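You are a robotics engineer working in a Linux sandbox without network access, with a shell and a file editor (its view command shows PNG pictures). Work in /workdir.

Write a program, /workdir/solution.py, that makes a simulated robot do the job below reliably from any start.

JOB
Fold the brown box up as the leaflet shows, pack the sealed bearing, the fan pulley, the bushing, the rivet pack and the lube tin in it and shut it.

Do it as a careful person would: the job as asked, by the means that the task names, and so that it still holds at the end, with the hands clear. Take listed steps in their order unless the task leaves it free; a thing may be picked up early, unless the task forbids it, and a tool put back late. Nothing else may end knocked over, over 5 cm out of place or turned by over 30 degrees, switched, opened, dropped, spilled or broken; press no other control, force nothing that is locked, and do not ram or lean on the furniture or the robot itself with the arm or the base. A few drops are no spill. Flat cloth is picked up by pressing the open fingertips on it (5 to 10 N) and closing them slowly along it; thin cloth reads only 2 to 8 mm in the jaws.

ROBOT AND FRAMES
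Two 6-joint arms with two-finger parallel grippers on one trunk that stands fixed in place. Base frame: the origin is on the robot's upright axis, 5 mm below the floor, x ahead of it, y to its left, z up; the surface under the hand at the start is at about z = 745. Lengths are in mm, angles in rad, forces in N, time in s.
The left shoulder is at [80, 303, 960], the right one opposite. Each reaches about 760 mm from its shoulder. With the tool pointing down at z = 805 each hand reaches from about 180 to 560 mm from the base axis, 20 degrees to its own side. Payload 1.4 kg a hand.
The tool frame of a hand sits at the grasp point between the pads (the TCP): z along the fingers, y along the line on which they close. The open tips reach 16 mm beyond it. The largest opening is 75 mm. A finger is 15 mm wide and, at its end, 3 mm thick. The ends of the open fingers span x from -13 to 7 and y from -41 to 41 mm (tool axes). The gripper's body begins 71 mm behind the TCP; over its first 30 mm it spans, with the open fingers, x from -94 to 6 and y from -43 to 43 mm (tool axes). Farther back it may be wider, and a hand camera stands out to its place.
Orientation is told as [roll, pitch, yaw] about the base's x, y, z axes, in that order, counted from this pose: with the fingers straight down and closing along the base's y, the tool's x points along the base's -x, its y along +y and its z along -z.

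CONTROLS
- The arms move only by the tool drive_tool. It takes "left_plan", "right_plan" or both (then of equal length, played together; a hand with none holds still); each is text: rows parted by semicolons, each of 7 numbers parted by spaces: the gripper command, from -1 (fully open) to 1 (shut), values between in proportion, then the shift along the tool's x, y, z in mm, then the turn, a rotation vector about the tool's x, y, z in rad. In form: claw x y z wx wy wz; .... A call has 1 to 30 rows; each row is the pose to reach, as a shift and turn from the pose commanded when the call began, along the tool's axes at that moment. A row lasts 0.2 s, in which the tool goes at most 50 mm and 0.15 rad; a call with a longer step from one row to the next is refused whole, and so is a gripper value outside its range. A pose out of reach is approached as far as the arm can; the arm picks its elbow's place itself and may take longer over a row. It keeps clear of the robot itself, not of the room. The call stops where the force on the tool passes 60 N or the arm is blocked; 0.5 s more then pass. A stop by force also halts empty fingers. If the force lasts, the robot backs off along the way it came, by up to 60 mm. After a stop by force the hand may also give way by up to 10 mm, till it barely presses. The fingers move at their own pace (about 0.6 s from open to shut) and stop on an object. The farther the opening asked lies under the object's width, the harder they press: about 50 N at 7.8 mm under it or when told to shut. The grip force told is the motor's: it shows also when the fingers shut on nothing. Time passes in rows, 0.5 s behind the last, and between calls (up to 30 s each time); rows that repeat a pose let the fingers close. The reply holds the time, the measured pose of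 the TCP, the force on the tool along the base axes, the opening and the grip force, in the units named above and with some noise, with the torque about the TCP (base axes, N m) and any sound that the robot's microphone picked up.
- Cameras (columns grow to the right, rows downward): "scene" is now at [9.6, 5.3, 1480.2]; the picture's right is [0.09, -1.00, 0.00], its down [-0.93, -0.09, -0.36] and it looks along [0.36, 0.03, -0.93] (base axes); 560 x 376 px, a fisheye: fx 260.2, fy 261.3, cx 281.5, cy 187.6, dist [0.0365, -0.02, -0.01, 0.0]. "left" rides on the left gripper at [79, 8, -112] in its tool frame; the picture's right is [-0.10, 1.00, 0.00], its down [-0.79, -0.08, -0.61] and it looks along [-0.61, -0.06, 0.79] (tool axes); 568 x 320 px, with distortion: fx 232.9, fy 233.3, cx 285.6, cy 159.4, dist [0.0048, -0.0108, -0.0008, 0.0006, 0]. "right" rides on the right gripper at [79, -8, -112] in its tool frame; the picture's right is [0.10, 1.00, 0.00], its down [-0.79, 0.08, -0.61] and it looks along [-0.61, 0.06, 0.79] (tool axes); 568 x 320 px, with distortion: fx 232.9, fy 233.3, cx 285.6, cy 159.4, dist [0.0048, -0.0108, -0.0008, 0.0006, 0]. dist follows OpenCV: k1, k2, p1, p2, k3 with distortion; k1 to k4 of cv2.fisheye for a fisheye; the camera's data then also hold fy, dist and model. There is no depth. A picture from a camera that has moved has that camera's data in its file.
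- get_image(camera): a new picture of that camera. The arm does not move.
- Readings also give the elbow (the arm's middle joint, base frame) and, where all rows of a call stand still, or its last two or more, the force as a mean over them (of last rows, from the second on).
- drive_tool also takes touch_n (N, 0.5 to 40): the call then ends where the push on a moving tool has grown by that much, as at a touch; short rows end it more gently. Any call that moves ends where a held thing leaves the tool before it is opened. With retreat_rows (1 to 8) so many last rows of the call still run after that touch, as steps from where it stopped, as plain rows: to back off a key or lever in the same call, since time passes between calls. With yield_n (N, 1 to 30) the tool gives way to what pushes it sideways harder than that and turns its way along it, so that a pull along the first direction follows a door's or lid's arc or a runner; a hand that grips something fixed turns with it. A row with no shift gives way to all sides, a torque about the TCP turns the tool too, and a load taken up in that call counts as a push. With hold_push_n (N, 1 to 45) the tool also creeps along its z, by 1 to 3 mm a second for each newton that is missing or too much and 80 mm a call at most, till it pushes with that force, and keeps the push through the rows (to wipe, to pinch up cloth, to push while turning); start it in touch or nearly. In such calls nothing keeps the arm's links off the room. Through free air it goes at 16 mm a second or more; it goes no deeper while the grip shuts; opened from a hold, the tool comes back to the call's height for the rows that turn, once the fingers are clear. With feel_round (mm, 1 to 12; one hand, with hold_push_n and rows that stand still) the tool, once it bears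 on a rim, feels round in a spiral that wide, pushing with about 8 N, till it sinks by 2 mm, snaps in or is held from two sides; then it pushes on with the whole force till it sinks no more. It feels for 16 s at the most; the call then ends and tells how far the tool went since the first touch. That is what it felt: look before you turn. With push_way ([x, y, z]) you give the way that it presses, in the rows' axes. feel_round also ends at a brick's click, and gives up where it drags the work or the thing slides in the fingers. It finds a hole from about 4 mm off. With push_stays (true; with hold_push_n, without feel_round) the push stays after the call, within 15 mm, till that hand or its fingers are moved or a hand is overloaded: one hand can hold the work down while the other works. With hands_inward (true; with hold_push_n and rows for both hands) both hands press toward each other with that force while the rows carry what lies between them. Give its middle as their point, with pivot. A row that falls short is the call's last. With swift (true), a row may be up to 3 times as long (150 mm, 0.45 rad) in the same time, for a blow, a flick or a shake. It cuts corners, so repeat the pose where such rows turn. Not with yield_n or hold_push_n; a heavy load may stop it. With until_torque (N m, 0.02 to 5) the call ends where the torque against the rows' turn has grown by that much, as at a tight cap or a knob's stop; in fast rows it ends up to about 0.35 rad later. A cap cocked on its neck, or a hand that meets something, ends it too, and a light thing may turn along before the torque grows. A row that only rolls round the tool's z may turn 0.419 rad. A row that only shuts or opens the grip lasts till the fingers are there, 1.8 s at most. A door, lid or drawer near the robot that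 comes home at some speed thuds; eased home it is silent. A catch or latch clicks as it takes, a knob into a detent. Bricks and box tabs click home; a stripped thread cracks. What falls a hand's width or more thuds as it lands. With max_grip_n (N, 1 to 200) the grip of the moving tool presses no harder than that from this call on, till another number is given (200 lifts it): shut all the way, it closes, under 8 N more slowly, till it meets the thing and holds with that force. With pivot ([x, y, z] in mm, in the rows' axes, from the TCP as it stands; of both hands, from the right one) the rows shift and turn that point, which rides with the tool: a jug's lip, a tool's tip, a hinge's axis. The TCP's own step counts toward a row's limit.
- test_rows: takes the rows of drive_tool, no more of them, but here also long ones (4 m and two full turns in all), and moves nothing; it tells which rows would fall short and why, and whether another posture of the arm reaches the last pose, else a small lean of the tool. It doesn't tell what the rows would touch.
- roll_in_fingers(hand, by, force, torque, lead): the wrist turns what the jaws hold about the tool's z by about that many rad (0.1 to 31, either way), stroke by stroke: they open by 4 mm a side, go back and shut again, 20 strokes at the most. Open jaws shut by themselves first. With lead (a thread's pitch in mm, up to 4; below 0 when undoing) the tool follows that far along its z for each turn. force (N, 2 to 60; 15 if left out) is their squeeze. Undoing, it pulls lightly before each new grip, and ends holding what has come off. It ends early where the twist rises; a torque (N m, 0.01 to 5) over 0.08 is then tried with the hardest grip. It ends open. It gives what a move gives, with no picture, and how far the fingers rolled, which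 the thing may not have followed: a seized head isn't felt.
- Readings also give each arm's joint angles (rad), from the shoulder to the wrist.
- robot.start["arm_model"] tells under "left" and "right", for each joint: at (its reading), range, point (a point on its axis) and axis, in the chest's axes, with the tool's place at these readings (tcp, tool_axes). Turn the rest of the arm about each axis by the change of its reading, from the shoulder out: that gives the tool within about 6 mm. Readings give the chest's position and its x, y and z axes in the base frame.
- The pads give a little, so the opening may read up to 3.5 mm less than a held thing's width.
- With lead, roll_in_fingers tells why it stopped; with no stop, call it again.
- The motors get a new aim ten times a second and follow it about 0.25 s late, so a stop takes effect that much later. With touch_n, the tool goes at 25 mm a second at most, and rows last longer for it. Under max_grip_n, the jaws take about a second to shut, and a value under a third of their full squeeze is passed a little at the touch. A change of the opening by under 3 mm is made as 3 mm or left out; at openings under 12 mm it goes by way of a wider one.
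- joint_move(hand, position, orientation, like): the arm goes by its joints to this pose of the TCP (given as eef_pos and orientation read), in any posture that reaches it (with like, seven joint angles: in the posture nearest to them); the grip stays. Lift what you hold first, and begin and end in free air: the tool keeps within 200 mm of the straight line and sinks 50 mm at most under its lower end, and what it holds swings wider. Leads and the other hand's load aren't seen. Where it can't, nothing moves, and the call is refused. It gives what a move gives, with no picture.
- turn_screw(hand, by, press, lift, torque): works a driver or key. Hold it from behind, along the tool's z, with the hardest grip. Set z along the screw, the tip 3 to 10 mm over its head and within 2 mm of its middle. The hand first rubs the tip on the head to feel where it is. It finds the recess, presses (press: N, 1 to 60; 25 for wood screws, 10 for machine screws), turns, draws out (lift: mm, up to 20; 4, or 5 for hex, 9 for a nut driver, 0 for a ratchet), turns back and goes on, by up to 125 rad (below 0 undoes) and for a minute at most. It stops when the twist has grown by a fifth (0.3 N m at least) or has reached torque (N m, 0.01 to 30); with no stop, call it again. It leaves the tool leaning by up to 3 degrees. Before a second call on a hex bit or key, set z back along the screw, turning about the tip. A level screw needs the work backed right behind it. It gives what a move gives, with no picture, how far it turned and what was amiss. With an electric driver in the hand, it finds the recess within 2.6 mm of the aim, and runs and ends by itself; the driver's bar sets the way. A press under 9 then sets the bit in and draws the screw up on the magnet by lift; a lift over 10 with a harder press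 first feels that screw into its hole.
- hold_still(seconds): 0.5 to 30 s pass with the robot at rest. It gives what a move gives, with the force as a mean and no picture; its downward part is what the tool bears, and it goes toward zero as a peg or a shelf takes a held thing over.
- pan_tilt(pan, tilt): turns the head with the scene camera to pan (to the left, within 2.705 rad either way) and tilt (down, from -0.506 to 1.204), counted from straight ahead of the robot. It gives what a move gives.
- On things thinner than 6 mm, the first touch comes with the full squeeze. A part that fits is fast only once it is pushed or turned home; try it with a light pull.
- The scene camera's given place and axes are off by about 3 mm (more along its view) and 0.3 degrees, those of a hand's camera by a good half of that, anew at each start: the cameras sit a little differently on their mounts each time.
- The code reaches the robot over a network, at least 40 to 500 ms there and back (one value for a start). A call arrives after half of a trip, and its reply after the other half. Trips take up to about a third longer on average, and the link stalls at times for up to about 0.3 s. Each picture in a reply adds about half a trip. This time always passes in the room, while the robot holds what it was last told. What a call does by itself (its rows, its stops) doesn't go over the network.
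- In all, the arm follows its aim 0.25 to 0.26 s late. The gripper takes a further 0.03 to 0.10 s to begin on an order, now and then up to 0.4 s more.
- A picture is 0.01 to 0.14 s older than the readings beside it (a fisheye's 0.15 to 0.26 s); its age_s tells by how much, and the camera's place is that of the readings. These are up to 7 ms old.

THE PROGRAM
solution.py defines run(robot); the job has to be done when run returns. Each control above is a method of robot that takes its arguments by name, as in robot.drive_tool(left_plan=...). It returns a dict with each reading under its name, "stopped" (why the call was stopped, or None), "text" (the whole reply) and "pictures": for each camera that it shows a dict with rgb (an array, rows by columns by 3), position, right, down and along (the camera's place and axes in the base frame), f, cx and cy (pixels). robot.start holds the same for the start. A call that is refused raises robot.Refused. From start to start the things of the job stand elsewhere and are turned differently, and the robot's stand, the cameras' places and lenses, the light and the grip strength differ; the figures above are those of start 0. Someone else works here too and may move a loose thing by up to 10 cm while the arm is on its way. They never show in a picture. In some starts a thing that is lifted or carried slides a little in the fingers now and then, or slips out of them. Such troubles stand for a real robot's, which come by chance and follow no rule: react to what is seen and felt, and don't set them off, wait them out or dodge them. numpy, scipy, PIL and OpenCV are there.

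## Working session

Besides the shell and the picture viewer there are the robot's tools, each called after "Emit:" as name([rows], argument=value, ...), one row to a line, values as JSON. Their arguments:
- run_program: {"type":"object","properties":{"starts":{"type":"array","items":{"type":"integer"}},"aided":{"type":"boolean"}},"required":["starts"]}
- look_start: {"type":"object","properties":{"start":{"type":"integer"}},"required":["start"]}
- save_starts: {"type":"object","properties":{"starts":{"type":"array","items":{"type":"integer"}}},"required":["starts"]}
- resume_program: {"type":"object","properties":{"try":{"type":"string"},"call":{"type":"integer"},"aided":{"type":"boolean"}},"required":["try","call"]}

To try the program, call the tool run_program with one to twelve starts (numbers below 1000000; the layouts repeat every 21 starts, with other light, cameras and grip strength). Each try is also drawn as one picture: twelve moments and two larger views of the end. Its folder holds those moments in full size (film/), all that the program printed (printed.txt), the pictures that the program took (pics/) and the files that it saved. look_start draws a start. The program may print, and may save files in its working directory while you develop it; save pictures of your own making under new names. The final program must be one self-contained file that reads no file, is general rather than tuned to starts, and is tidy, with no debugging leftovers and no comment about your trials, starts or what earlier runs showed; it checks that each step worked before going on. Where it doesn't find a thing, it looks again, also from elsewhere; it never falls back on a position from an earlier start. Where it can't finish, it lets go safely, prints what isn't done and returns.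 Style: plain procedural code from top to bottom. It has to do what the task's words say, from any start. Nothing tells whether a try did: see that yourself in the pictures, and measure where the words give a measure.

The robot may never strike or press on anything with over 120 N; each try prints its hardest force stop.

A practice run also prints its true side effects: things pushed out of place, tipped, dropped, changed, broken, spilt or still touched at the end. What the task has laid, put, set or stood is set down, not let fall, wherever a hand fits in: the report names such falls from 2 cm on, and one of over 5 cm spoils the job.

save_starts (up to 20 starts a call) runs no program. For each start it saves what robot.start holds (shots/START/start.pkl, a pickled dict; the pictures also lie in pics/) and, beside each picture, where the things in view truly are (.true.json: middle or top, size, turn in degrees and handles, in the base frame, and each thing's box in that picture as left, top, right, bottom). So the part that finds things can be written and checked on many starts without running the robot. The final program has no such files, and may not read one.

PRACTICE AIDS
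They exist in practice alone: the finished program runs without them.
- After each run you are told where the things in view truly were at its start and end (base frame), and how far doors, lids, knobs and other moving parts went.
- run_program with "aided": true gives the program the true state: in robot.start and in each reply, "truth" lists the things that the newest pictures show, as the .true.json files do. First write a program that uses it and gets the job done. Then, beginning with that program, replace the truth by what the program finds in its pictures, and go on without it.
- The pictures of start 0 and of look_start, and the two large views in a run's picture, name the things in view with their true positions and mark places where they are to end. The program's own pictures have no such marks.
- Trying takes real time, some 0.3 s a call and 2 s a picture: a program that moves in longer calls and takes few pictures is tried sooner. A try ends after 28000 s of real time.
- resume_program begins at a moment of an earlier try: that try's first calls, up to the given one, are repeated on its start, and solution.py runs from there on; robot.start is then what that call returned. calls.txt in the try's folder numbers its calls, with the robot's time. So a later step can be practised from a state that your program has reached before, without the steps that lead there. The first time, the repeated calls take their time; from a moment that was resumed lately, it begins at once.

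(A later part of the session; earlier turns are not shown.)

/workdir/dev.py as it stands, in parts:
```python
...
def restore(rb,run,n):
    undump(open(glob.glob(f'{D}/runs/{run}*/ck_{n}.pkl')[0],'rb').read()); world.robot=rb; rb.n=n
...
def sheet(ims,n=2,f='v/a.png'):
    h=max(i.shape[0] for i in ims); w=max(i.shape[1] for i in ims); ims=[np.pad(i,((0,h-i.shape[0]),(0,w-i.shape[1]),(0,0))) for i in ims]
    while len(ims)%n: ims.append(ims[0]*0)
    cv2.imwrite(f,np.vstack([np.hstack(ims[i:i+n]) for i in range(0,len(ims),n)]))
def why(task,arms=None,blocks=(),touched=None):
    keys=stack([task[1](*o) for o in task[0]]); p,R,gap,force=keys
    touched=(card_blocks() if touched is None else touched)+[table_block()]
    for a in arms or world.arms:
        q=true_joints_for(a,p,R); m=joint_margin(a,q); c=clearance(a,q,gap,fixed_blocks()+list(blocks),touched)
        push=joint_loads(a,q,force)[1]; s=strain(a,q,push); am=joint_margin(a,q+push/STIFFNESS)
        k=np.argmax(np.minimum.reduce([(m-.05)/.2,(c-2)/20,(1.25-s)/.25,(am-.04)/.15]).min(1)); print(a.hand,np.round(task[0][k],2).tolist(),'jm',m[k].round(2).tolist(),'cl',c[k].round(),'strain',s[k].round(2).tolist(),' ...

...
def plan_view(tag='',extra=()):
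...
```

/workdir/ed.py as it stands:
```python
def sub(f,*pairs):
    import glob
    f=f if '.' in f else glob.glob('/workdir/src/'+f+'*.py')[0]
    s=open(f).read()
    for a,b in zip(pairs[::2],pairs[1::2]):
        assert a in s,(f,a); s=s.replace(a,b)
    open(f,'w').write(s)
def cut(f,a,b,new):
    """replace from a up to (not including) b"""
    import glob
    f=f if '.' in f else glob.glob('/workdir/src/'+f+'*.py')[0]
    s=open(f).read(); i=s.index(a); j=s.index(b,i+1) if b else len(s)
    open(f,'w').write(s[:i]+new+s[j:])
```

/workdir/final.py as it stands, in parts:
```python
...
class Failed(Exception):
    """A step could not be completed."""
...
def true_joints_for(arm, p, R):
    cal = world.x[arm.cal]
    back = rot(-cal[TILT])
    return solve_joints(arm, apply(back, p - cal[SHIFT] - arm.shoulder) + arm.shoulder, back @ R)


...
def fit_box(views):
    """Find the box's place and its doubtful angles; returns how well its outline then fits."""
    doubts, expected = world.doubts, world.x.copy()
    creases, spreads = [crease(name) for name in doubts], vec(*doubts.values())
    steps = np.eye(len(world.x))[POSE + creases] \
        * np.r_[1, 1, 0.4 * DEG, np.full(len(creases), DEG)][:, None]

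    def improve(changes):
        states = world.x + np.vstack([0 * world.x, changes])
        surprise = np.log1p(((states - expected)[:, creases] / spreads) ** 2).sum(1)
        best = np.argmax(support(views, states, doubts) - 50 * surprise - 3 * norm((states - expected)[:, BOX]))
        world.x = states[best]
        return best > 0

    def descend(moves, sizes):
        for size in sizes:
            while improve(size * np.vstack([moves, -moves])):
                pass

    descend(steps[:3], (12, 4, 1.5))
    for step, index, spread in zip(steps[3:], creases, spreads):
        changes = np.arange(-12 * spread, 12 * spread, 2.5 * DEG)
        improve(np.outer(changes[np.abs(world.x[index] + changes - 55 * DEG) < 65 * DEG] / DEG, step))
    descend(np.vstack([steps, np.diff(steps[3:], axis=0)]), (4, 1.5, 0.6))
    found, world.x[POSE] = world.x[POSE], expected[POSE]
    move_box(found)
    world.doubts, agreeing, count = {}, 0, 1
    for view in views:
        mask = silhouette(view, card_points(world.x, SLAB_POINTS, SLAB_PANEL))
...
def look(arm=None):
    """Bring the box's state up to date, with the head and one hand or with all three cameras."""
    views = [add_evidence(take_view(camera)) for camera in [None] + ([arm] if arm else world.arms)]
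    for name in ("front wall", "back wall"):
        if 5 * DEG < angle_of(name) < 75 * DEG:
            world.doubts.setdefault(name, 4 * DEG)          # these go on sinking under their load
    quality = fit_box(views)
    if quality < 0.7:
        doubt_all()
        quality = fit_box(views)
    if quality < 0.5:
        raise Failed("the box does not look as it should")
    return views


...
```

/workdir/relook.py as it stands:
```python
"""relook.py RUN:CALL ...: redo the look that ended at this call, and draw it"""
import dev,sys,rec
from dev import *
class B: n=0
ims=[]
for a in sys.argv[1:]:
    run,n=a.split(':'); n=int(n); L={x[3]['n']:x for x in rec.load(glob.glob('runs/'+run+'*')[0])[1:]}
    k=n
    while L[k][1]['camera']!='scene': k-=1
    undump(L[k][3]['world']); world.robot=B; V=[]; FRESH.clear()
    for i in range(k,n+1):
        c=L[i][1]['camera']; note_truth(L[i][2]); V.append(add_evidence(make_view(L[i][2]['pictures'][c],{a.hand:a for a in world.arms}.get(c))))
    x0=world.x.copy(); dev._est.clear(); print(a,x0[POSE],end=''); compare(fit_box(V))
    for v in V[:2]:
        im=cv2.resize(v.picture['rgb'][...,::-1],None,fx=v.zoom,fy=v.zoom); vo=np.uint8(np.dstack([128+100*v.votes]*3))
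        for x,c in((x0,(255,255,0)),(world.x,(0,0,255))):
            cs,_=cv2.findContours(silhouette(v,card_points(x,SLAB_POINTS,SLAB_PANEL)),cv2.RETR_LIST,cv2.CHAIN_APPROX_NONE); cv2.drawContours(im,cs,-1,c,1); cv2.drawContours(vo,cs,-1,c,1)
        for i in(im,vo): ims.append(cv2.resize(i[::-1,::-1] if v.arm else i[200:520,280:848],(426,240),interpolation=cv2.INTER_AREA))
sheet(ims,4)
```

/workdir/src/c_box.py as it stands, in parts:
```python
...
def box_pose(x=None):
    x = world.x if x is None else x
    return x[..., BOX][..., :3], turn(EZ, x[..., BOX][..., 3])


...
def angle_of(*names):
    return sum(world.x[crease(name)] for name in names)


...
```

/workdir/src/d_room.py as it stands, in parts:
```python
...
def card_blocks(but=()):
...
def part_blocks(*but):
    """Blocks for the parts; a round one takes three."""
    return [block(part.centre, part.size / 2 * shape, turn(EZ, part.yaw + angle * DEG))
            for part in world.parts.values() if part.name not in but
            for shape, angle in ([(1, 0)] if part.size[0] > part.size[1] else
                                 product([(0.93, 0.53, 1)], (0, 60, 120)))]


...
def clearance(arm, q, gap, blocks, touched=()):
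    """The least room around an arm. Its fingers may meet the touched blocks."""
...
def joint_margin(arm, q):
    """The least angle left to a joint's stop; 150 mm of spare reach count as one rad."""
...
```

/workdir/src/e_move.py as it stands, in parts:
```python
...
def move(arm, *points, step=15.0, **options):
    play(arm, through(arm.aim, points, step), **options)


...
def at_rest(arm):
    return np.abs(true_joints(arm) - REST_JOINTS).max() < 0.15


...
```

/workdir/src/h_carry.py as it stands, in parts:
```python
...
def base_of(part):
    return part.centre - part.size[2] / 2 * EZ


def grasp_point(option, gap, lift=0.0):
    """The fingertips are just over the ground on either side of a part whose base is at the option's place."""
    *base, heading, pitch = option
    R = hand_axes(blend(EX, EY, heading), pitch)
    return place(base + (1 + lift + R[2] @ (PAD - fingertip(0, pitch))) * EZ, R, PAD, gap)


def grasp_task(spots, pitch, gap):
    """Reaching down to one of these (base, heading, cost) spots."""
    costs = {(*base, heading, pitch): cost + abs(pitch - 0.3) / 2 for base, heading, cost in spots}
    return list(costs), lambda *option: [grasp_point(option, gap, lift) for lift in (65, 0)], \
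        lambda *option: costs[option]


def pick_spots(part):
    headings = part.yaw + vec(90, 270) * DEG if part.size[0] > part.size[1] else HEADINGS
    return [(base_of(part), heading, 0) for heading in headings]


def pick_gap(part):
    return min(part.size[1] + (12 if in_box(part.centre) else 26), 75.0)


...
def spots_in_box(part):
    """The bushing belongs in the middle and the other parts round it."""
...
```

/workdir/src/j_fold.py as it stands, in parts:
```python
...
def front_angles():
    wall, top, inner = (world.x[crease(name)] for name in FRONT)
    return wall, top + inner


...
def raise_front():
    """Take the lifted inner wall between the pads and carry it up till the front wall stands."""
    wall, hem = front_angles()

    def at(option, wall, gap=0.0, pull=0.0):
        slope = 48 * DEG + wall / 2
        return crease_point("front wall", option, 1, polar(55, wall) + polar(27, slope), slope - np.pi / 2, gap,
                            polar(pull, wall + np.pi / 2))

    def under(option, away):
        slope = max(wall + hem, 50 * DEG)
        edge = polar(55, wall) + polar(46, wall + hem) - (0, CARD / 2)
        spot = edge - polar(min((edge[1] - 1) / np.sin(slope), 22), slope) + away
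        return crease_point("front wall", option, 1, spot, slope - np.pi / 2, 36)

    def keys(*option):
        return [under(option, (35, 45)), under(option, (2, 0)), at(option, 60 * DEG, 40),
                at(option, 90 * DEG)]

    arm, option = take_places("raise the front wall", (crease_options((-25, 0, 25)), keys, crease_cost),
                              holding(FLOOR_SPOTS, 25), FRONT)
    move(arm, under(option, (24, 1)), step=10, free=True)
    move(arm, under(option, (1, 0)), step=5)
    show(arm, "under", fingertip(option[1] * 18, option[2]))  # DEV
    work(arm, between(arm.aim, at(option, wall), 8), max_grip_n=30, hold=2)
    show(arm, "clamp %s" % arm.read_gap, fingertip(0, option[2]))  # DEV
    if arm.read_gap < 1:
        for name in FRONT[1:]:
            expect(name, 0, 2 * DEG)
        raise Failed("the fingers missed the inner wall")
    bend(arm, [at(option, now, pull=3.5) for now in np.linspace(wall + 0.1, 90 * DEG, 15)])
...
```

View /workdir/v/a.png

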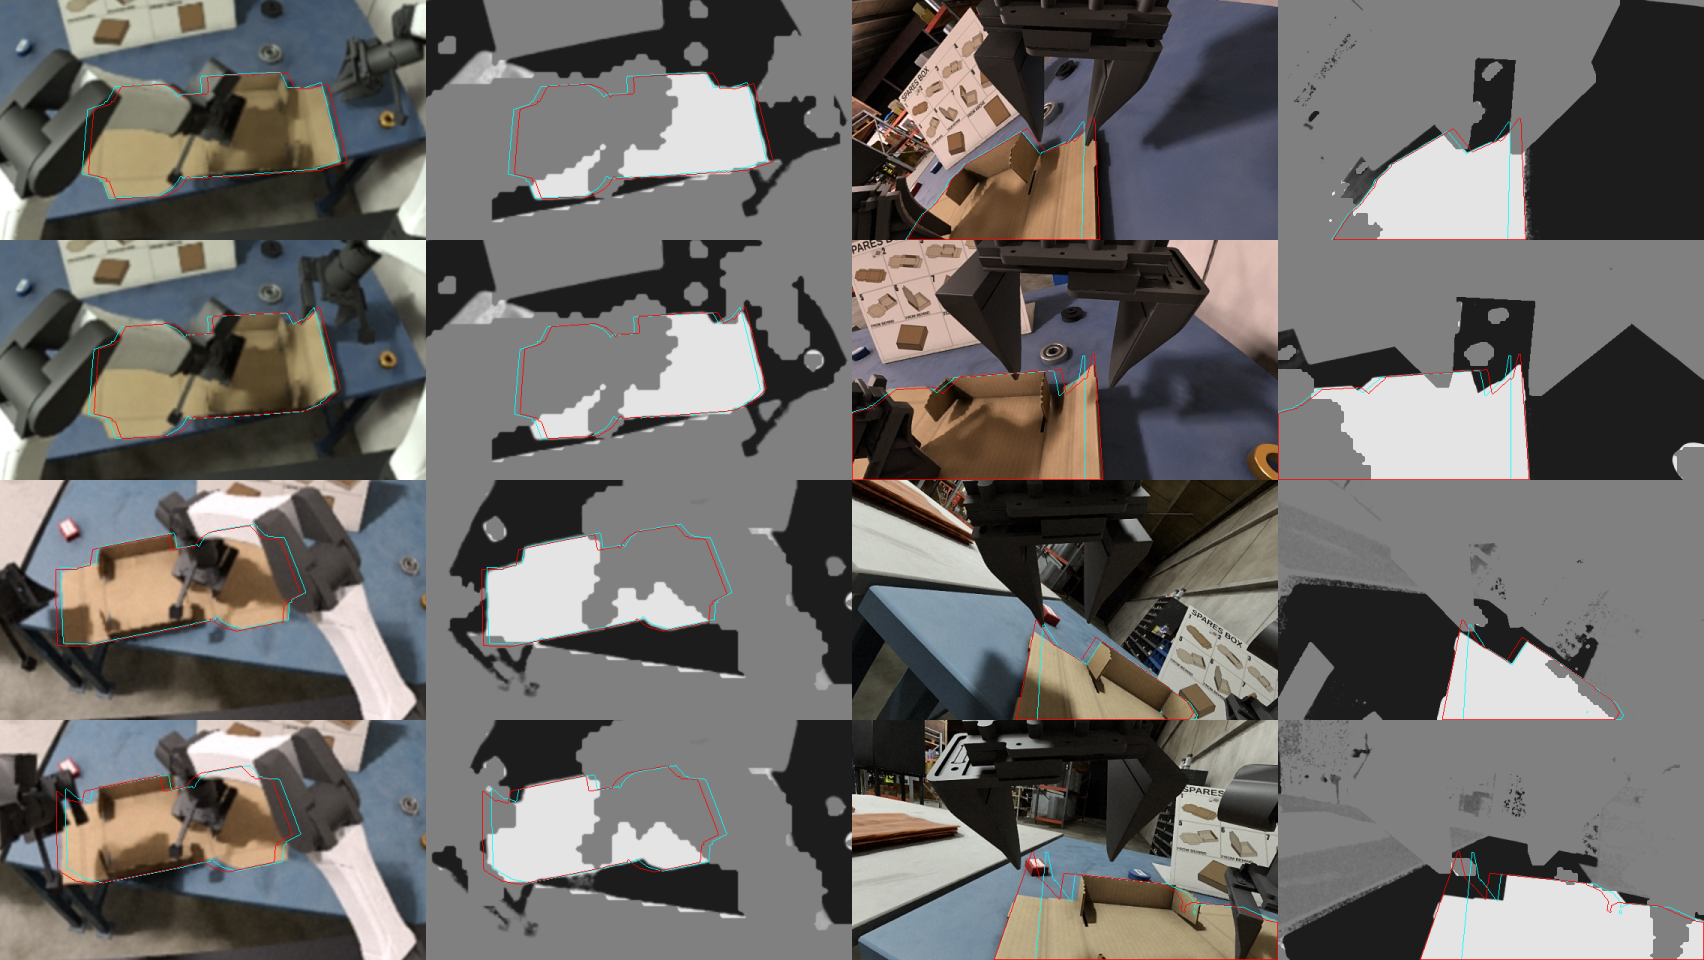

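```bash
cd /workdir && export OMP_NUM_THREADS=1; cat > /tmp/e.py <<'EOF'
from ed import *
sub('g_look','''    for name in ("front wall", "back wall"):
        if 5 * DEG < angle_of(name) < 75 * DEG:
            world.doubts.setdefault(name, 4 * DEG)          # these go on sinking under their load
''','',
'''    doubts, expected = world.doubts, world.x.copy()
''','''    doubts, expected = world.doubts, world.x.copy()
    for name in ("front wall", "inner wall", "back wall"):
        if 5 * DEG < angle_of(name) < 75 * DEG:
            doubts.setdefault(name, 4 * DEG)                # these go on sinking under their load
''','''    descend(steps[:3], (12, 4, 1.5))
''','''    if any(at_rest(arm) for arm in world.arms):             # else one hand keeps the box in its place
        descend(steps[:3], (12, 4, 1.5))
''')
sub('j_fold','''    move(arm, under(option, (24, 1)), step=10, free=True)
''','''    wall, hem = front_angles()
    if wall + hem < 8 * DEG:
        raise Failed("the inner wall lies flat")
    move(arm, under(option, (24, 1)), step=10, free=True)
''')
EOF
PYTHONPATH=. python /tmp/e.py; python relook.py 069_start44:402 069_start46:463 069_start44:393 069_start46:454; sed -n '/^## 8[0-9][0-9] pack/,$p' runs/069_start46/log.txt | cut -c1-130 | head -90
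```

```text
069_start44:402 [ 410.6 -116.5   -0. ]L0 0.92 Ls78 Rs74(78) Lfe81 Rfe84 Lbe93(90) Rbe91 T0(11) I10(0) @409,-120,-1 err6,-4,1,1
069_start46:463 [476.9  98.3   3.3]L0 0.91 Ls79 Rs79 Lfe82 Rfe81 Lbe92 Rbe89(92) @475,101,186 err4,6,2,-1
069_start44:393 [ 407.9 -117.1   -0. ]L0 0.84 Ls78 Rs74(78) Lfe81(78) Rfe84 Lbe93(90) Rbe91 T0(11) I29(0) @410,-120,-2 err7,-4,1,0
069_start46:454 [468.  108.2   3.2]L0 0.88 Ls79 Rs79 Lfe82 Rfe81 Lbe92 Rbe89(92) I24(1) @474,100,188 err4,5,2,1
## 837 pack the bushing t1956
pack bushing r [383.5 -565. 745. 0. 0.6] [449.4 92.7 748. 1.8 0.6]
carry 121.17544239131348
see bushing 0.05 [-13.5 -17. ] 35.0 err [75. 30.]
see bushing 0.78 [-87. -44.] 38.0 err [2. 3.]
TROUBLE the bushing has moved
L846 0.87 Lbe51 Fl50(57)
## 846 pack the bushing t1981
pack bushing r [296.5 -609. 745. 0. 0.6] [449.4 94.2 748. 1.8 0.6]
carry 121.17544239131348
see bushing 0.78 [0. 0.] 38.0 err [2. 3.]
 at tip 294,661,0 F 1,0,5 I=102 T=77 box=(442,98,745,-168,0)
see bushing 0.65 [1.5 0.5] 41.0 err [3. 3.]
miss [1.6 -0.1 -0. ]
width 38.2
 put tip 9,13,1 F 1,0,5 B=39 Lbe=90 Lid=10 Rbe=88 Rs=92 box=(454,129,745,-177,0)
see bushing 0.35 [-3.5 1. ] 38.0 err [7. 3.]
L867 0.83 Rbe90 B37 @462,130,183 err8,1,2,0
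## 867 pack the fan pulley t2043
pack fan pulley r [483. -657.8 745. 0.8 0.7] [416.7 155.7 748. 1.8 0.7]
carry 120.57072235828787
see fan pulley 0.43 [-2. -0.5] 60.0 err [3. 1.]
 at tip 22,786,0 F 1,-2,6 
see fan pulley 0.34 [-2.5 2.5] 60.0 err [0. 3.]
miss [-3.2 1.6 -0. ]
width 59.7
 put tip 48,-24,1 F 0,2,3 
see fan pulley 0.22 [21.5 3. ] 52.0 err [32. 5.]
L888 0.85 err6,5,2,0
## 888 pack the sealed bearing t2109
pack sealed bearing r [494. -540.5 745. 0. 0.4] [425.3 80. 748. 2.4 0.4]
carry 121.45574333090883
see sealed bearing 0.80 [-6. -7.5] 48.0 err [3. 2.]
 at tip 7,674,0 F 1,-1,7 
see sealed bearing 0.66 [1.5 -1. ] 52.0 err [4. 1.]
miss [1.9 -2.7 -0. ]
width 47.6
 put tip 36,48,19 F 0,-1,10 B=41
see sealed bearing 0.37 [11.5 11. ] 48.0 err [19. 11.]
## 908 pack the lube tin t2169
drag lube tin l [120. 1.8 1. -1.7]
see lube tin 0.31 [-10. -10.] 46.0 err [-4. -8.]
see lube tin 0.31 [-10. -10.] 46.0 err [-4. -8.]
 hook tip -269,153,11 F 0,-1,5 Fl=57
## 917 pack the lube tin t2197
pack lube tin l [693.5 141.5 745. 0.8 0.7] [501.3 162.9 748. 0. 0.7]
carry 88.57072235828787
see lube tin 0.41 [3.5 -4. ] 46.0 err [11. -2.]
 at tip -236,4,-2 F -1,-1,9 
see lube tin 0.48 [-5. 6.] 46.0 err [6. 4.]
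miss [-4.6 3.6 -0. ]
width 52.3
 put tip -43,-30,0 F -1,1,2 
see lube tin 0.42 [-2.5 2. ] 50.0 err [5. 5.]
## 935 pack the rivet pack t2236
drag rivet pack l [120. 2.9 0.9 0.8]
see rivet pack 0.25 [-1.5 -3.5] 37.0 err [5. -2.]
see rivet pack 0.25 [-1.5 -3.5] 37.0 err [5. -2.]
 hook tip -260,-136,1 F -2,1,3 
saw rivet pack [648. 326.] 0.79
## 944 pack the rivet pack t2261
drag rivet pack l [120. 2.9 0.7 0. ]
see rivet pack 0.00 [-30. 0.] 43.0 err [-22. 2.]
see rivet pack 0.20 [44.5 10. ] 37.0 err [52. 12.]
 hook tip -241,-170,2 F 1,1,4 
## 953 pack the rivet pack t2284
drag rivet pack l [80. 2.9 0.5 0.8]
see rivet pack 0.21 [0. -27.] 37.0 err [9. -26.]
see rivet pack 0.10 [-17.5 -132.5] 43.0 err [-8. -131.]
 hook tip -128,-204,-3 F 0,1,3 
saw rivet pack [518. 384.] 0.75
## 962 pack the rivet pack t2305
TROUBLE no hand gets at the rivet pack
L965 0.87 Lbe68 Fl47(57)
## 965 pack the rivet pack t2305
TROUBLE no hand gets at the rivet pack
## 968 pack the rivet pack t2305
TROUBLE no hand gets at the rivet pack
L971 0.87 Lbe71
## 971 pack the rivet pack t2305
TROUBLE no hand gets at the rivet pack
## 974 pack the rivet pack t2305
TROUBLE no hand gets at the rivet pack
L977 0.88 Lw91
## 977 pack the rivet pack t2305
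TROUBLE no hand gets at the rivet pack
## 980 end t2305
```

```bash
cd /workdir && cat src/h_carry.py
```

```text
# ---------------------------------------------------------------- carrying parts

PAD = vec(-4, 0, 7)             # the middle of what the pads hold of a low part
GRASP_PITCHES = vec(-33, -22, -10, 5, 15, 25, 34, 42) * DEG
HEADINGS = np.arange(0, 360, 15) * DEG
FREE_INSIDE = vec(-83, -64), vec(83, 82)        # what the lid's wings and flap leave free of the box
CORNER_SPOTS = vec((-44, 52), (44, 52), (-44, -34), (44, -34))


def fingertip(y=0.0, pitch=1.0):
    """The lowest point of a finger whose pad is at this y, in the tool frame."""
    return vec(1 + 6 * np.clip(pitch / 0.1, -1, 1), y, 16)


def base_of(part):
    return part.centre - part.size[2] / 2 * EZ


def grasp_point(option, gap, lift=0.0):
    """The fingertips are just over the ground on either side of a part whose base is at the option's place."""
    *base, heading, pitch = option
    R = hand_axes(blend(EX, EY, heading), pitch)
    return place(base + (1 + lift + R[2] @ (PAD - fingertip(0, pitch))) * EZ, R, PAD, gap)


def grasp_task(spots, pitch, gap):
    """Reaching down to one of these (base, heading, cost) spots."""
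    costs = {(*base, heading, pitch): cost + abs(pitch - 0.3) / 2 for base, heading, cost in spots}
    return list(costs), lambda *option: [grasp_point(option, gap, lift) for lift in (65, 0)], \
        lambda *option: costs[option]


def pick_spots(part):
    headings = part.yaw + vec(90, 270) * DEG if part.size[0] > part.size[1] else HEADINGS
    return [(base_of(part), heading, 0) for heading in headings]


def pick_gap(part):
    return min(part.size[1] + (12 if in_box(part.centre) else 26), 75.0)


def in_box(point):
    origin, R = box_pose()
    return (np.abs((point - origin) @ R)[:2] < (100, 90)).all()


def low_route(arm, part, corners):
    """A carried part's path by these points, no higher than it has to be, and the height of that."""
    knots = np.array([true_joints_for(arm, *point[:2]) for point in corners])
    blocks, lifts = everything_but(arm, part.name), vec(20, 42, 68, 100, 150, 200, 260)
    if joint_margin(arm, knots).min() < 0.04 or any(clearance(arm, knots[1:-1], part.size[1], BODY_BLOCKS) < 6):
        return np.inf, None
    p, R = true_chain(arm, joint_line(knots, 0.05))[:2]
    points = p * [1, 1, 0] + (corners[-1][0][2] + lifts[:, None, None]) * EZ
    q = true_joints_for(arm, points, R)
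    underside = (points + R @ PAD - 9 * EZ)[..., None, :] + (part.size[0] / 2 + 4) * blend(EX, EY, HEADINGS[::2])
    blocked = (clearance(arm, q, part.size[1], blocks) < 4) | (distance(underside, blocks).min(-1) < 13)
    levels = (blocked * np.arange(1, len(lifts) + 1)[:, None]).max(0)
    levels = np.maximum.reduce([np.pad(levels, 1)[k:k + len(p)] for k in range(3)])
    levels = np.minimum(np.maximum.accumulate(levels), np.maximum.accumulate(levels[::-1])[::-1])
    if levels.max() == len(lifts) or joint_margin(arm, q[levels, range(len(p))]).min() < 0:
        return np.inf, None
    path = [(*pose, *corners[-1][2:]) for pose in zip(points[levels, range(len(p))], R)]
    return lifts[levels.max()], [shifted(corners[0], (path[0][0] - corners[0][0]) * EZ)] + path


def carrying_route(arm, part, pick, put):
    """The straight route, or one that passes between the raised lid and the robot if that is lower."""
    start, goal = grasp_point(pick, 0.0), grasp_point(put, 0.0)
    best, near_side = low_route(arm, part, [start, goal]), world.front_arm.side
    for lane, x, heading in product(([80], [160], [240, 70], [300, 50]), (165, 185), HEADINGS[::2]):
        if best[0] <= 100 or not world.tray_ready:
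            break
        corners = [grasp_point((*box_point(near_side * x, y, 40), heading, 0.0), 0.0) for y in lane]
        if all(clearance(arm, true_joints_for(arm, *point[:2]), part.size[1], card_blocks()) > 8 for point in corners):
            best = min(best, low_route(arm, part, [start, *corners, goal]), key=lambda route: route[0])
    return best


def plan_transfer(part, spots):
    """The best arm, pick option and put option for taking a part to one of these spots, or None."""
    plans, blocks = [], part_blocks(part.name) + card_blocks(flat_panels())
    for pitch in GRASP_PITCHES if spots else ():
        for first, arm, pick in ranked(*grasp_task(pick_spots(part), pitch, pick_gap(part)), blocks=blocks):
            for second, _, put in ranked(*grasp_task(spots, pitch, part.size[1] + 2), [arm], blocks):
                plans.append((min(first, second) + 0.2 * (first + second), arm, pick, put))
    best, best_value = None, -np.inf
    for rating, arm, pick, put in sorted(plans, key=lambda plan: -plan[0]):
        if rating > best_value:
            height, path = carrying_route(arm, part, pick, put)
            if rating - max(height - 70, 0) / 200 > best_value:
                best, best_value = (arm, pick, put, path), rating - max(height - 70, 0) / 200
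    return best


def outline_of(part, yaw):
    """Level steps from a part's middle to its rim."""
    rim = blend(EX, EY, np.arange(8) * np.pi / 4)
    return (rim.round() if part.size[0] > part.size[1] else rim) * part.size / 2 @ turn(EZ, -yaw)


def rim_distance(part, heading):
    if part.size[0] == part.size[1]:
        return part.size[0] / 2
    return 0.5 / (np.abs(blend(EX, EY, heading - part.yaw)) / part.size).max()


def room_inside(points):
    """How far a part's outline keeps within the free space of the box."""
    origin, R = box_pose()
    local = ((points - origin) @ R)[..., :2]
    return np.minimum(local - FREE_INSIDE[0], FREE_INSIDE[1] - local).min((-1, -2))


def spots_in_box(part):
    """The bushing belongs in the middle and the other parts round it."""
    homes = CORNER_SPOTS.mean(0, keepdims=True) if part.name == "bushing" else CORNER_SPOTS
    others, spots = part_blocks(part.name), []
    for home, offset in product(homes, vec(*product((-6, 0, 6), repeat=2))):
        base = box_point(*(home + offset), CARD / 2)
        outlines = base + 5 * EZ + outline_of(part, HEADINGS + np.pi / 2)
        rooms = np.minimum(room_inside(outlines), distance(outlines, others).min(-1) - 3)
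        spots += [(base, heading, norm(offset) / 60 + max(5 - room, 0) / 20)
                  for heading, room in zip(HEADINGS, rooms) if room > 0]
    return spots


def nearest_arm(part):
    return min(world.arms, key=lambda arm: norm(part.centre - arm.shoulder))


def awkwardness(arm, points):
    """How far these points are from the distance at which an arm works best."""
    return np.abs(norm((points - arm.shoulder)[..., :2]) - 425)


def spots_on_table(part, cost_of, avoid=()):
    """The best free places on the table that the arm nearest to a part gets to."""
    bases = level_grid(vec(450, 0, table_height()), vec(330, 750), 25).reshape(-1, 3)
    awkward = awkwardness(nearest_arm(part), bases)
    cards = [block(point * [1, 1, 0] + table_height() * EZ, (0, 0, 0))
             for point in card_points(world.x, SLAB_POINTS[::4], SLAB_PANEL[::4])]
    room = distance(bases, cards + card_blocks() + part_blocks(part.name) + fixed_blocks() + list(avoid))
    costs = cost_of(bases) + np.maximum(100 - room, 0) / 100 + np.maximum(awkward - 80, 0) / 200
    costs[(room < 55) | (awkward > 200) | (off_table(bases) > -60)] = np.inf
    spots = []
    while len(spots) < 400 and np.isfinite(costs.min()):
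        spots += [(bases[costs.argmin()], heading, costs.min()) for heading in HEADINGS[::2]]
        costs[norm(bases - spots[-1][0]) < 40] = np.inf
    return [(base, heading, cost - spots[0][2]) for base, heading, cost in spots]


def look_for(arm, part, reach):
    """Find a part anew in a hand's view; returns None if it is not within reach of its place."""
    found = find_part(take_view(arm), part.name, base_of(part), reach,
                      CARD_COLOUR if in_box(part.centre) else TABLE_COLOUR, places_but(part.name))
    log("see", part.name, "%.2f" % found.score, (found.centre - part.centre)[:2], found.size[1].round(), part_error(found))  # DEV
    return found if found.score > (0.33 if reach < 30 else 0.42) else None


def confirm(arm, part, if_unseen=None):
    """The part as a hand above it sees it, provided that it still lies about where it was."""
    found = look_for(arm, part, 25) or look_for(arm, part, 130) or if_unseen
    if not found:
        world.mistakes.append(world.parts.pop(part.name))
        raise Failed("the %s is not where it was seen" % part.name)
    found.yaw = part.yaw + wrap(2 * (found.yaw - part.yaw)) / 2 * (part.size[0] > part.size[1])
    world.parts[part.name] = found
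    if norm(found.centre - part.centre) > 15 or abs(found.yaw - part.yaw) > 20 * DEG:
        raise Failed("the %s has moved" % part.name)
    return found


def touch_down(arm, option, gap, press):
    p, R, _, force = grasp_point(option, gap)
    move(arm, grasp_point(option, gap, 5), step=9, free=not arm.load)
    move(arm, (p, R, gap, force - np.r_[press * EZ, 0, 0, 0]), step=2, hold=1)


def pick_up(arm, part, pick):
    """Set the fingertips down round a part, centre them by a last look and shut them; returns the opening."""
    gap = pick_gap(part)
    travel(arm, grasp_point(pick, gap, 65))
    yaw, part = part.yaw, confirm(arm, part)
    posture = pick[3] + part.yaw - yaw, pick[4]
    move(arm, grasp_point((*base_of(part), *posture), gap, 30), step=10)
    touch_down(arm, (*base_of(part), *posture), gap, 4)
    show(arm, "at", fingertip(0, pick[4]))  # DEV
    seen = SimpleNamespace(**vars(part))
    seen.centre = part.centre + (tool_point(arm, fingertip(0, pick[4])) - base_of(part)) * EZ
    miss = ((look_for(arm, seen, 20) or seen).centre - tool_point(arm, PAD)) * [1, 1, 0]
    log("miss", miss)  # DEV
    if norm(miss) > 6:
        move(arm, shifted(arm.aim, 5 * EZ))
        touch_down(arm, (*base_of(part) + miss, *posture), gap, 4)
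    width = min(grip(arm, 0.0, 12 if part.name == "rivet pack" else 30) for _ in range(2))
    log("width", width)  # DEV
    if abs(width + 1 - PARTS[part.name][0][1]) > 10:
        raise Failed("the jaws did not get the %s" % part.name)
    arm.load = world.parts.pop(part.name)
    arm.load.yaw -= posture[0]
    return width


def transfer(part, arm, pick, put, path):
    """Pick a part up and set it down as planned."""
    log("carry", max(p[0][2] for p in path) - table_height())  # DEV
    width = pick_up(arm, part, pick)
    move(arm, shifted(arm.aim, 18 * EZ), *path, step=30)
    if arm.read_gap > 0.7 * width:
        touch_down(arm, put, 0.0, 3)
    show(arm, "put", fingertip(0, pick[4]))  # DEV
    if arm.read_gap < 0.7 * width:
        raise Failed("the %s slipped from the jaws" % part.name)
    part, arm.load = arm.load, None
    part.centre, part.yaw = np.r_[tool_point(arm, PAD)[:2], put[2] + part.size[2] / 2], part.yaw + put[3]
    world.parts[part.name] = part
    grip(arm, min(arm.read_gap + 9, 75), 20)
    move(arm, shifted(arm.aim, 25 * EZ), shifted(arm.aim, 55 * EZ), shifted(arm.aim, 70 * EZ, 75.0), step=10, hold=1)
    world.parts[part.name] = look_for(arm, part, 20) or part
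    rest(arm)


def hook_point(part, arm, option, share, press):
    """The shut fingertips stand behind a part that they have drawn by this share of the option's length."""
    length, heading, tilt, roll = option
    R = hand_axes(unit(cross(EZ, part.centre - arm.shoulder)), tilt) @ turn(EZ, roll)
    behind = rim_distance(part, heading) + 12 + 8 * np.cos(tilt)
    return place(base_of(part) + (share * length - behind) * blend(EX, EY, heading) + 5 * EZ, R,
                 vec(0, 0, 16) - np.sign(R[2]) * [6, 3, 0], 0.0, -press * EZ)


def plan_drag(part):
    """The arm and the option for drawing a part to a handier distance, or None."""
    arm, obstacles = nearest_arm(part), card_blocks() + part_blocks(part.name) + fixed_blocks()

    def keys(*option):
        return [shifted(hook_point(part, arm, option, 0, 0), 55 * EZ)] \
            + [hook_point(part, arm, option, share, 3) for share in (0, 1)]

    def cost(length, heading, tilt, roll):
        gain = awkwardness(arm, part.centre) - awkwardness(arm, part.centre + length * blend(EX, EY, heading))
        return (120 - gain) / 200 + abs(tilt) / 2 + abs(roll) / 8

    options = []
    for length, heading in product((45, 80, 120), HEADINGS):
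        way = base_of(part) + np.linspace(15, length - 10, 5)[:, None] * blend(EX, EY, heading)
        if cost(length, heading, 0, 0) < 0.5 and distance(way, obstacles).min() > part.size[0] / 2 + 10 \
                and off_table(way[-1]) < -50 and not in_box(part.centre):
            options += product([length], [heading], vec(-20, 10, 30, 42, 50, 57, 64, 70) * DEG,
                               vec(-100, -75, -45, 0, 45, 75, 100) * DEG)
    found = options and ranked(options, keys, cost, [arm], part_blocks(part.name))
    return found[0][1:] if found else None


def drag(part, arm, option):
    """Hook a part that the jaws cannot take, and draw it along as planned."""
    travel(arm, shifted(hook_point(part, arm, option, 0, 0), 55 * EZ))
    part = confirm(arm, part, part)
    above, down, end, eased = (hook_point(part, arm, option, *stage) for stage in ((0, 0), (0, 6), (1, 4), (0.9, 0)))
    move(arm, above, down, step=7, hold=1, max_grip_n=20)
    show(arm, "hook", arm.aim[3][3:])  # DEV
    move(arm, end, eased, shifted(eased, 55 * EZ), step=7)
    part.centre = part.centre + (option[0] - 12) * blend(EX, EY, option[1])
    rest(arm)


def make_room(needed):
    """Put the loose parts that lie in these blocks aside; returns whether that could be done."""
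    x = world.x.copy()
    x[POSE], x[CREASES] = world.work_pose, 0
    work_place = [block(point, (0, 0, 0)) for point in card_points(x, SLAB_POINTS[::4], SLAB_PANEL[::4])] + needed
    for name in loose_parts():
        part = world.parts[name]
        if distance(base_of(part) + 5 * EZ, needed) < part.size[0] / 2:
            plan = plan_transfer(part, spots_on_table(
                part, lambda bases: np.maximum(130 - distance(bases, work_place), 0) / 100
                + norm(bases - part.centre) / 600, needed))
            if not plan:
                world.unmovable.add(name)
                return False
            log("park", name, plan[0].hand[0], vec(*plan[1]), vec(*plan[2]))  # DEV
            transfer(part, *plan)
    return True


def take_stock():
    """With both arms at rest, see how the box and the parts stand."""
    def sort_out():
        world.packed |= {part.name for part in world.parts.values()
                         if room_inside(part.centre + outline_of(part, part.yaw)) > -8 and world.tray_ready}

    sort_out()
    scan_table(look()[0], loose_parts())
    search_parts()
    sort_out()


def plan_packing(part):
    """How to put a part in the box, or else to bring it nearer to that: an action and its plan, which may be None."""
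    arm, handy = world.front_arm, box_point(190 * world.front_arm.side, 60, 0)
    limit = min(awkwardness(arm, part.centre) - 20, 110)
    plan = plan_transfer(part, spots_in_box(part)) or plan_transfer(part, spots_on_table(
        part, lambda bases: np.where(awkwardness(arm, bases) < max(limit, 50), norm(bases - handy) / 400, np.inf),
        [block(part.centre, (0, 0, 0), pad=10)]))
    return (transfer, plan) if plan else (drag, plan_drag(part))
```

```bash
cd /workdir && export OMP_NUM_THREADS=1; cat src/d_room.py; python - <<'EOF'
from dev import *
class B: pass
restore(B,'069_start46',962)
o,R=box_pose()
for n,p in world.parts.items(): print(n,p.centre,(p.centre-o)@R,p.size,round(p.yaw/DEG),n in world.packed)
p=world.parts['rivet pack']; print(len(spots_in_box(p)))
for pitch in GRASP_PITCHES[2::2]: why(grasp_task(pick_spots(p),pitch,pick_gap(p)),world.arms[:1],part_blocks(p.name))
EOF
```

```text
# ---------------------------------------------------------------- clearance

# Balls that cover a finger (y counted from its pad) and the rest of a hand, in the tool frame.
FINGER_BALLS = vec((1, 2, 11, 5), (1, 5, -8, 6), (-20, 5, -10, 6), (-2, 9, -32, 9), (-22, 9, -32, 9),
                   (-44, 9, -35, 9), (-6, 17, -60, 13), (-44, 17, -60, 13), (-80, 17, -66, 13))
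HAND_BALLS = vec(*[(x, y, -89, 20) for x in (-13, -44, -75) for y in (-24, 24)],
                 (-44, 0, -122, 35), (12, 0, -125, 18), (48, 0, -125, 14), (88, 0, -120, 26))
LINK_BALLS = [(5, 5, 0, 38), (4, 4, 0, 38), (3, 4, 0.5, 40), (3, 3, 0, 42), (2, 3, 0.75, 48), (2, 3, 0.5, 55),
              (2, 3, 0.25, 55), (2, 2, 0, 55), (1, 2, 0.6, 50)]
FINGER_COUNT = 2 * len(FINGER_BALLS)
BALL_RADII = np.r_[FINGER_BALLS[:, 3], FINGER_BALLS[:, 3], HAND_BALLS[:, 3], vec(*LINK_BALLS)[:, 3]]
# The robot keeps its two arms' commanded poses about this far apart; it does not count the cameras.
GUARD_RADII = BALL_RADII + np.r_[np.full(FINGER_COUNT + 8, 8), -80, -80, 10, 0, 0, 10, 25, 30, 30, 25, 10]


def block(centre, half, R=np.eye(3), pad=0.0):
    return np.r_[centre, half, pad, R.ravel()]


PLINTH = block((0, 0, 820), (160, 410, 73))
BODY_BLOCKS = [block((0, 0, 700), (160, 422, 193), pad=8), block((0, 0, 1200), (60, 70, 400), pad=20)]


def arm_balls(arm, q, gap, cal=None):
    p, R, points = true_chain(arm, q, cal)
    finger = FINGER_BALLS[:, :3] + EY * (gap + 0 * q[..., 0])[..., None, None] / 2
    hand = np.concatenate([finger, finger * [1, -1, 1], 0 * finger[..., :1, :] + HAND_BALLS[:, :3]], -2)
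    links = np.stack([points[..., a, :] * (1 - t) + points[..., b, :] * t for a, b, t, _ in LINK_BALLS], -2)
    return np.concatenate([hand @ inverse(R) + p[..., None, :], links], -2)


def card_blocks(but=()):
    blocks = []
    for name, (shift, R) in panel_frames(world.x).items():
        outline = world.x[SIZE] * PANELS[name].outline
        low, high = outline.min(0), outline.max(0)
        if name not in but:
            blocks.append(block(shift + R @ (low + high) / 2, (high - low + CARD * EZ) / 2, R))
    return blocks


def flat_panels():
    return [name for name, (_, R) in panel_frames(world.x).items() if R[2, 2] > 0.99]


def table_height():
    return world.x[BOX][2] - CARD / 2


def table_block():
    return block((0, 0, table_height() - 200), (2000, 2000, 200))


def off_table(points):
    """How far these points are beyond the table's edge; negative if they are over the table."""
    return (np.abs((points - world.table[:3]) @ world.table[7:].reshape(3, 3)) - world.table[3:6])[..., :2].max(-1)


def part_blocks(*but):
    """Blocks for the parts; a round one takes three."""
    return [block(part.centre, part.size / 2 * shape, turn(EZ, part.yaw + angle * DEG))
            for part in world.parts.values() if part.name not in but
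            for shape, angle in ([(1, 0)] if part.size[0] > part.size[1] else
                                 product([(0.93, 0.53, 1)], (0, 60, 120)))]


def fixed_blocks():
    return BODY_BLOCKS + world.leaflet + world.walls


def other(arm):
    return world.arms[arm is world.arms[0]]


def arm_blocks(arm, q=None, margin=15):
    balls = arm_balls(arm, true_joints(arm) if q is None else q, arm.gap)
    return [block(centre, (0, 0, 0), pad=radius + margin) for centre, radius in zip(balls, BALL_RADII)]


def guard_blocks(arm, q, gap, force):
    balls = arm_balls(arm, q + joint_loads(arm, q, force)[1] / STIFFNESS, gap)
    return [block(centre, (0, 0, 0), pad=radius) for centre, radius in zip(balls, GUARD_RADII)]


def distance(points, blocks):
    """How far each point is from the nearest block."""
    nearest = np.full(points.shape[:-1], 1e4)
    for item in blocks:
        over = np.abs((points - item[:3]) @ item[7:].reshape(3, 3)) - item[3:6]
        outside = np.maximum(over, 0)
        depth = np.minimum(np.maximum(np.maximum(over[..., 0], over[..., 1]), over[..., 2]), 0)
        nearest = np.minimum(nearest, np.sqrt(np.einsum("...i,...i", outside, outside)) + depth - item[6])
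    return nearest


def clearance(arm, q, gap, blocks, touched=()):
    """The least room around an arm. Its fingers may meet the touched blocks."""
    balls = arm_balls(arm, q, gap)
    as_read = arm_balls(arm, q - world.x[arm.cal][ZERO], gap, 0 * CAL_MEAN)
    room = np.minimum(distance(balls, blocks), distance(as_read, BODY_BLOCKS))
    room[..., FINGER_COUNT:] = np.minimum(room[..., FINGER_COUNT:],
                                          distance(balls[..., FINGER_COUNT:, :], touched))
    return (room - BALL_RADII).min(-1)


def joint_margin(arm, q):
    """The least angle left to a joint's stop; 150 mm of spare reach count as one rad."""
    read = q - world.x[arm.cal][ZERO]
    low = np.maximum(arm.limits[:, 0], [-2, -2, 0, -2, 0.15, -3])
    high = np.minimum(arm.limits[:, 1], [2, 3, 3, 2, np.pi - 0.15, 3])
    bend = q[..., 2] - FOREARM_BEND
    spare = (UPPER_ARM + FOREARM) * bend * np.abs(bend) / 8
    return np.minimum(np.minimum(read - low, high - read).min(-1), spare / 150)


def stack(paths):
    """Paths of equal length as arrays of positions, axes, gaps and forces."""
    return [np.array([[point[k] for point in path] for path in paths], float) for k in range(4)]


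def joint_ease(arm, q):
    """From 1 up, these paths keep well off the joints' stops; under 0, they are unusable."""
    jumps = np.abs(np.diff(q, axis=-2)).max((-1, -2), initial=0) > 2.2
    return np.where(jumps, -1, (joint_margin(arm, q).min(-1) - 0.05) / 0.2)


def rate(arm, keys, costs, blocks, touched, guarded, keep=60):
    """Rate stacked key poses by their room at the joints and around the arm; under 0 is unusable."""
    p, R, gap, force = keys
    q = true_joints_for(arm, p, R)
    ease = joint_ease(arm, q)
    rating = np.full(ease.shape, -1.0)
    order = np.argsort(costs - np.minimum(ease, 1), kind="stable")
    order = order[ease[order] > 0]
    for first in range(0, len(order), keep):
        some = order[first:first + keep]
        if rating.max() >= min(ease[some[0]], 1) - costs[some[0]] + 2:
            break
        push = joint_loads(arm, q[some], force[some])[1]
        aim = q[some] + push / STIFFNESS
        worst = np.minimum.reduce([
            np.interp(strain(arm, q[some], push).max(-1), (1, 1.22, 1.55, 2), (1, 0.12, 0, -1)),
            ease[some], (joint_margin(arm, aim).min(-1) - 0.04) / 0.15,
            (clearance(arm, q[some], gap[some], blocks, touched).min(-1) - 2) / 20,
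            clearance(arm, aim, gap[some], BODY_BLOCKS).min(-1) / 10,
            np.where(force[some, :, 2] < -10, -off_table(p[some]) / 30 - 1.2, 1).min(-1)])
        apart = (distance(arm_balls(arm, aim, gap[some]), guarded) - GUARD_RADII).min((-1, -2))
        merit = np.minimum(worst, 1) + np.minimum(apart / 40 - 1, 0) - costs[some]
        rating[some] = np.where(worst > 0, np.maximum(merit + 2, 0.01), -1)
    return rating


def ranked(options, keys_of, cost_of, arms=None, blocks=(), touched=None, guarded=(), count=1):
    """Each arm's best (rating, arm, option) for a motion whose key poses depend on the option."""
    keys, costs = stack([keys_of(*option) for option in options]), vec(*[cost_of(*o) for o in options])
    touched = (card_blocks() if touched is None else touched) + [table_block()]
    found = []
    for arm in arms or world.arms:
        rating = rate(arm, keys, costs, fixed_blocks() + list(blocks), touched, guarded)
        found += [(rating[k], arm, options[k]) for k in np.argsort(-rating)[:count] if rating[k] > 0]
    return sorted(found, key=lambda item: -item[0])


def choose(what, *arguments, **options):
    found = ranked(*arguments, **options)
    if not found:
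        raise Failed("no arm has room to " + what)
    log("choose", what, found[0][1].hand[0], np.round(found[0][2], 1).tolist(), round(found[0][0] - 2, 2))  # DEV
    return found[0][1:]


rivet pack [518.  383.5 755.5] [ -69.8 -247.5    9. ] [57.7 37.2 21. ] 8 False
bushing [454.4 120.9 756.5] [ 7.6 11.3 10. ] [38. 38. 17.] -9 True
fan pulley [414.1 154.8 756. ] [ 46.  -24.7   9.5] [59.9 59.9 16. ] 60 True
sealed bearing [443.5  97.3 756. ] [19.8 34.3  9.5] [48.4 48.4 16. ] 0 True
lube tin [499.9 165.1 758. ] [-40.2 -30.4  11.5] [50. 50. 20.] 140 True
86
left [518.0, 383.5, 745.03, 1.71, -0.17] jm [-0.11, 0.03] cl [-49. -50.] strain [0.0, 0.0] aim [-0.11, 0.03]
left [518.0, 383.5, 745.03, 1.71, 0.26] jm [0.67, 0.76] cl [-38. -38.] strain [0.0, 0.0] aim [0.67, 0.76]
left [518.0, 383.5, 745.03, 1.71, 0.59] jm [1.03, 0.96] cl [-25. -25.] strain [0.0, 0.0] aim [1.03, 0.96]
```

```bash
cd /workdir && export OMP_NUM_THREADS=1; python - <<'EOF'
from dev import *
class B: pass
restore(B,'069_start46',962)
p=world.parts['rivet pack']; a=world.arms[0]
for h in (1.71,4.85):
 for pitch in (-.38,0.09,0.59):
  q=true_joints_for(a,*grasp_point((*base_of(p),h,pitch),63)[:2])
  print(h,pitch,round(joint_margin(a,q),2),[round(clearance(a,q,63.,b)) for b in (BODY_BLOCKS,world.leaflet,world.walls,card_blocks())])
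print([b[:7] for b in world.leaflet],[b[:7] for b in world.walls])
im=cv2.imread(sorted(glob.glob('runs/069_start46/pics/*scene.png'),key=lambda f:int(f.split('/')[-1].split('_')[0]))[-1])
sheet([plan_view(),im])
EOF
```

```text
1.71 -0.38 -0.3 [28, 28, -38, 28]
1.71 0.09 0.46 [106, 106, -43, 97]
1.71 0.59 0.97 [137, 138, -25, 93]
4.85 -0.38 -0.96 [137, 138, -6, 85]
4.85 0.09 -0.97 [119, 119, -25, 95]
4.85 0.59 -0.99 [41, 41, -35, 41]
[array([ 735.1, -258.1,  871.5,  153. ,  222. ,    3. ,    0. ]), array([ 786.9, -269.1,  796.5,   70. ,  215. ,   50. ,    0. ])] [array([  248.5, -1004.5,  1000. ,  1500. ,   200. ,  1000. ,     0. ]), array([ 676. ,  591.2, 1000. , 1500. ,  200. , 1000. ,    0. ])]
```

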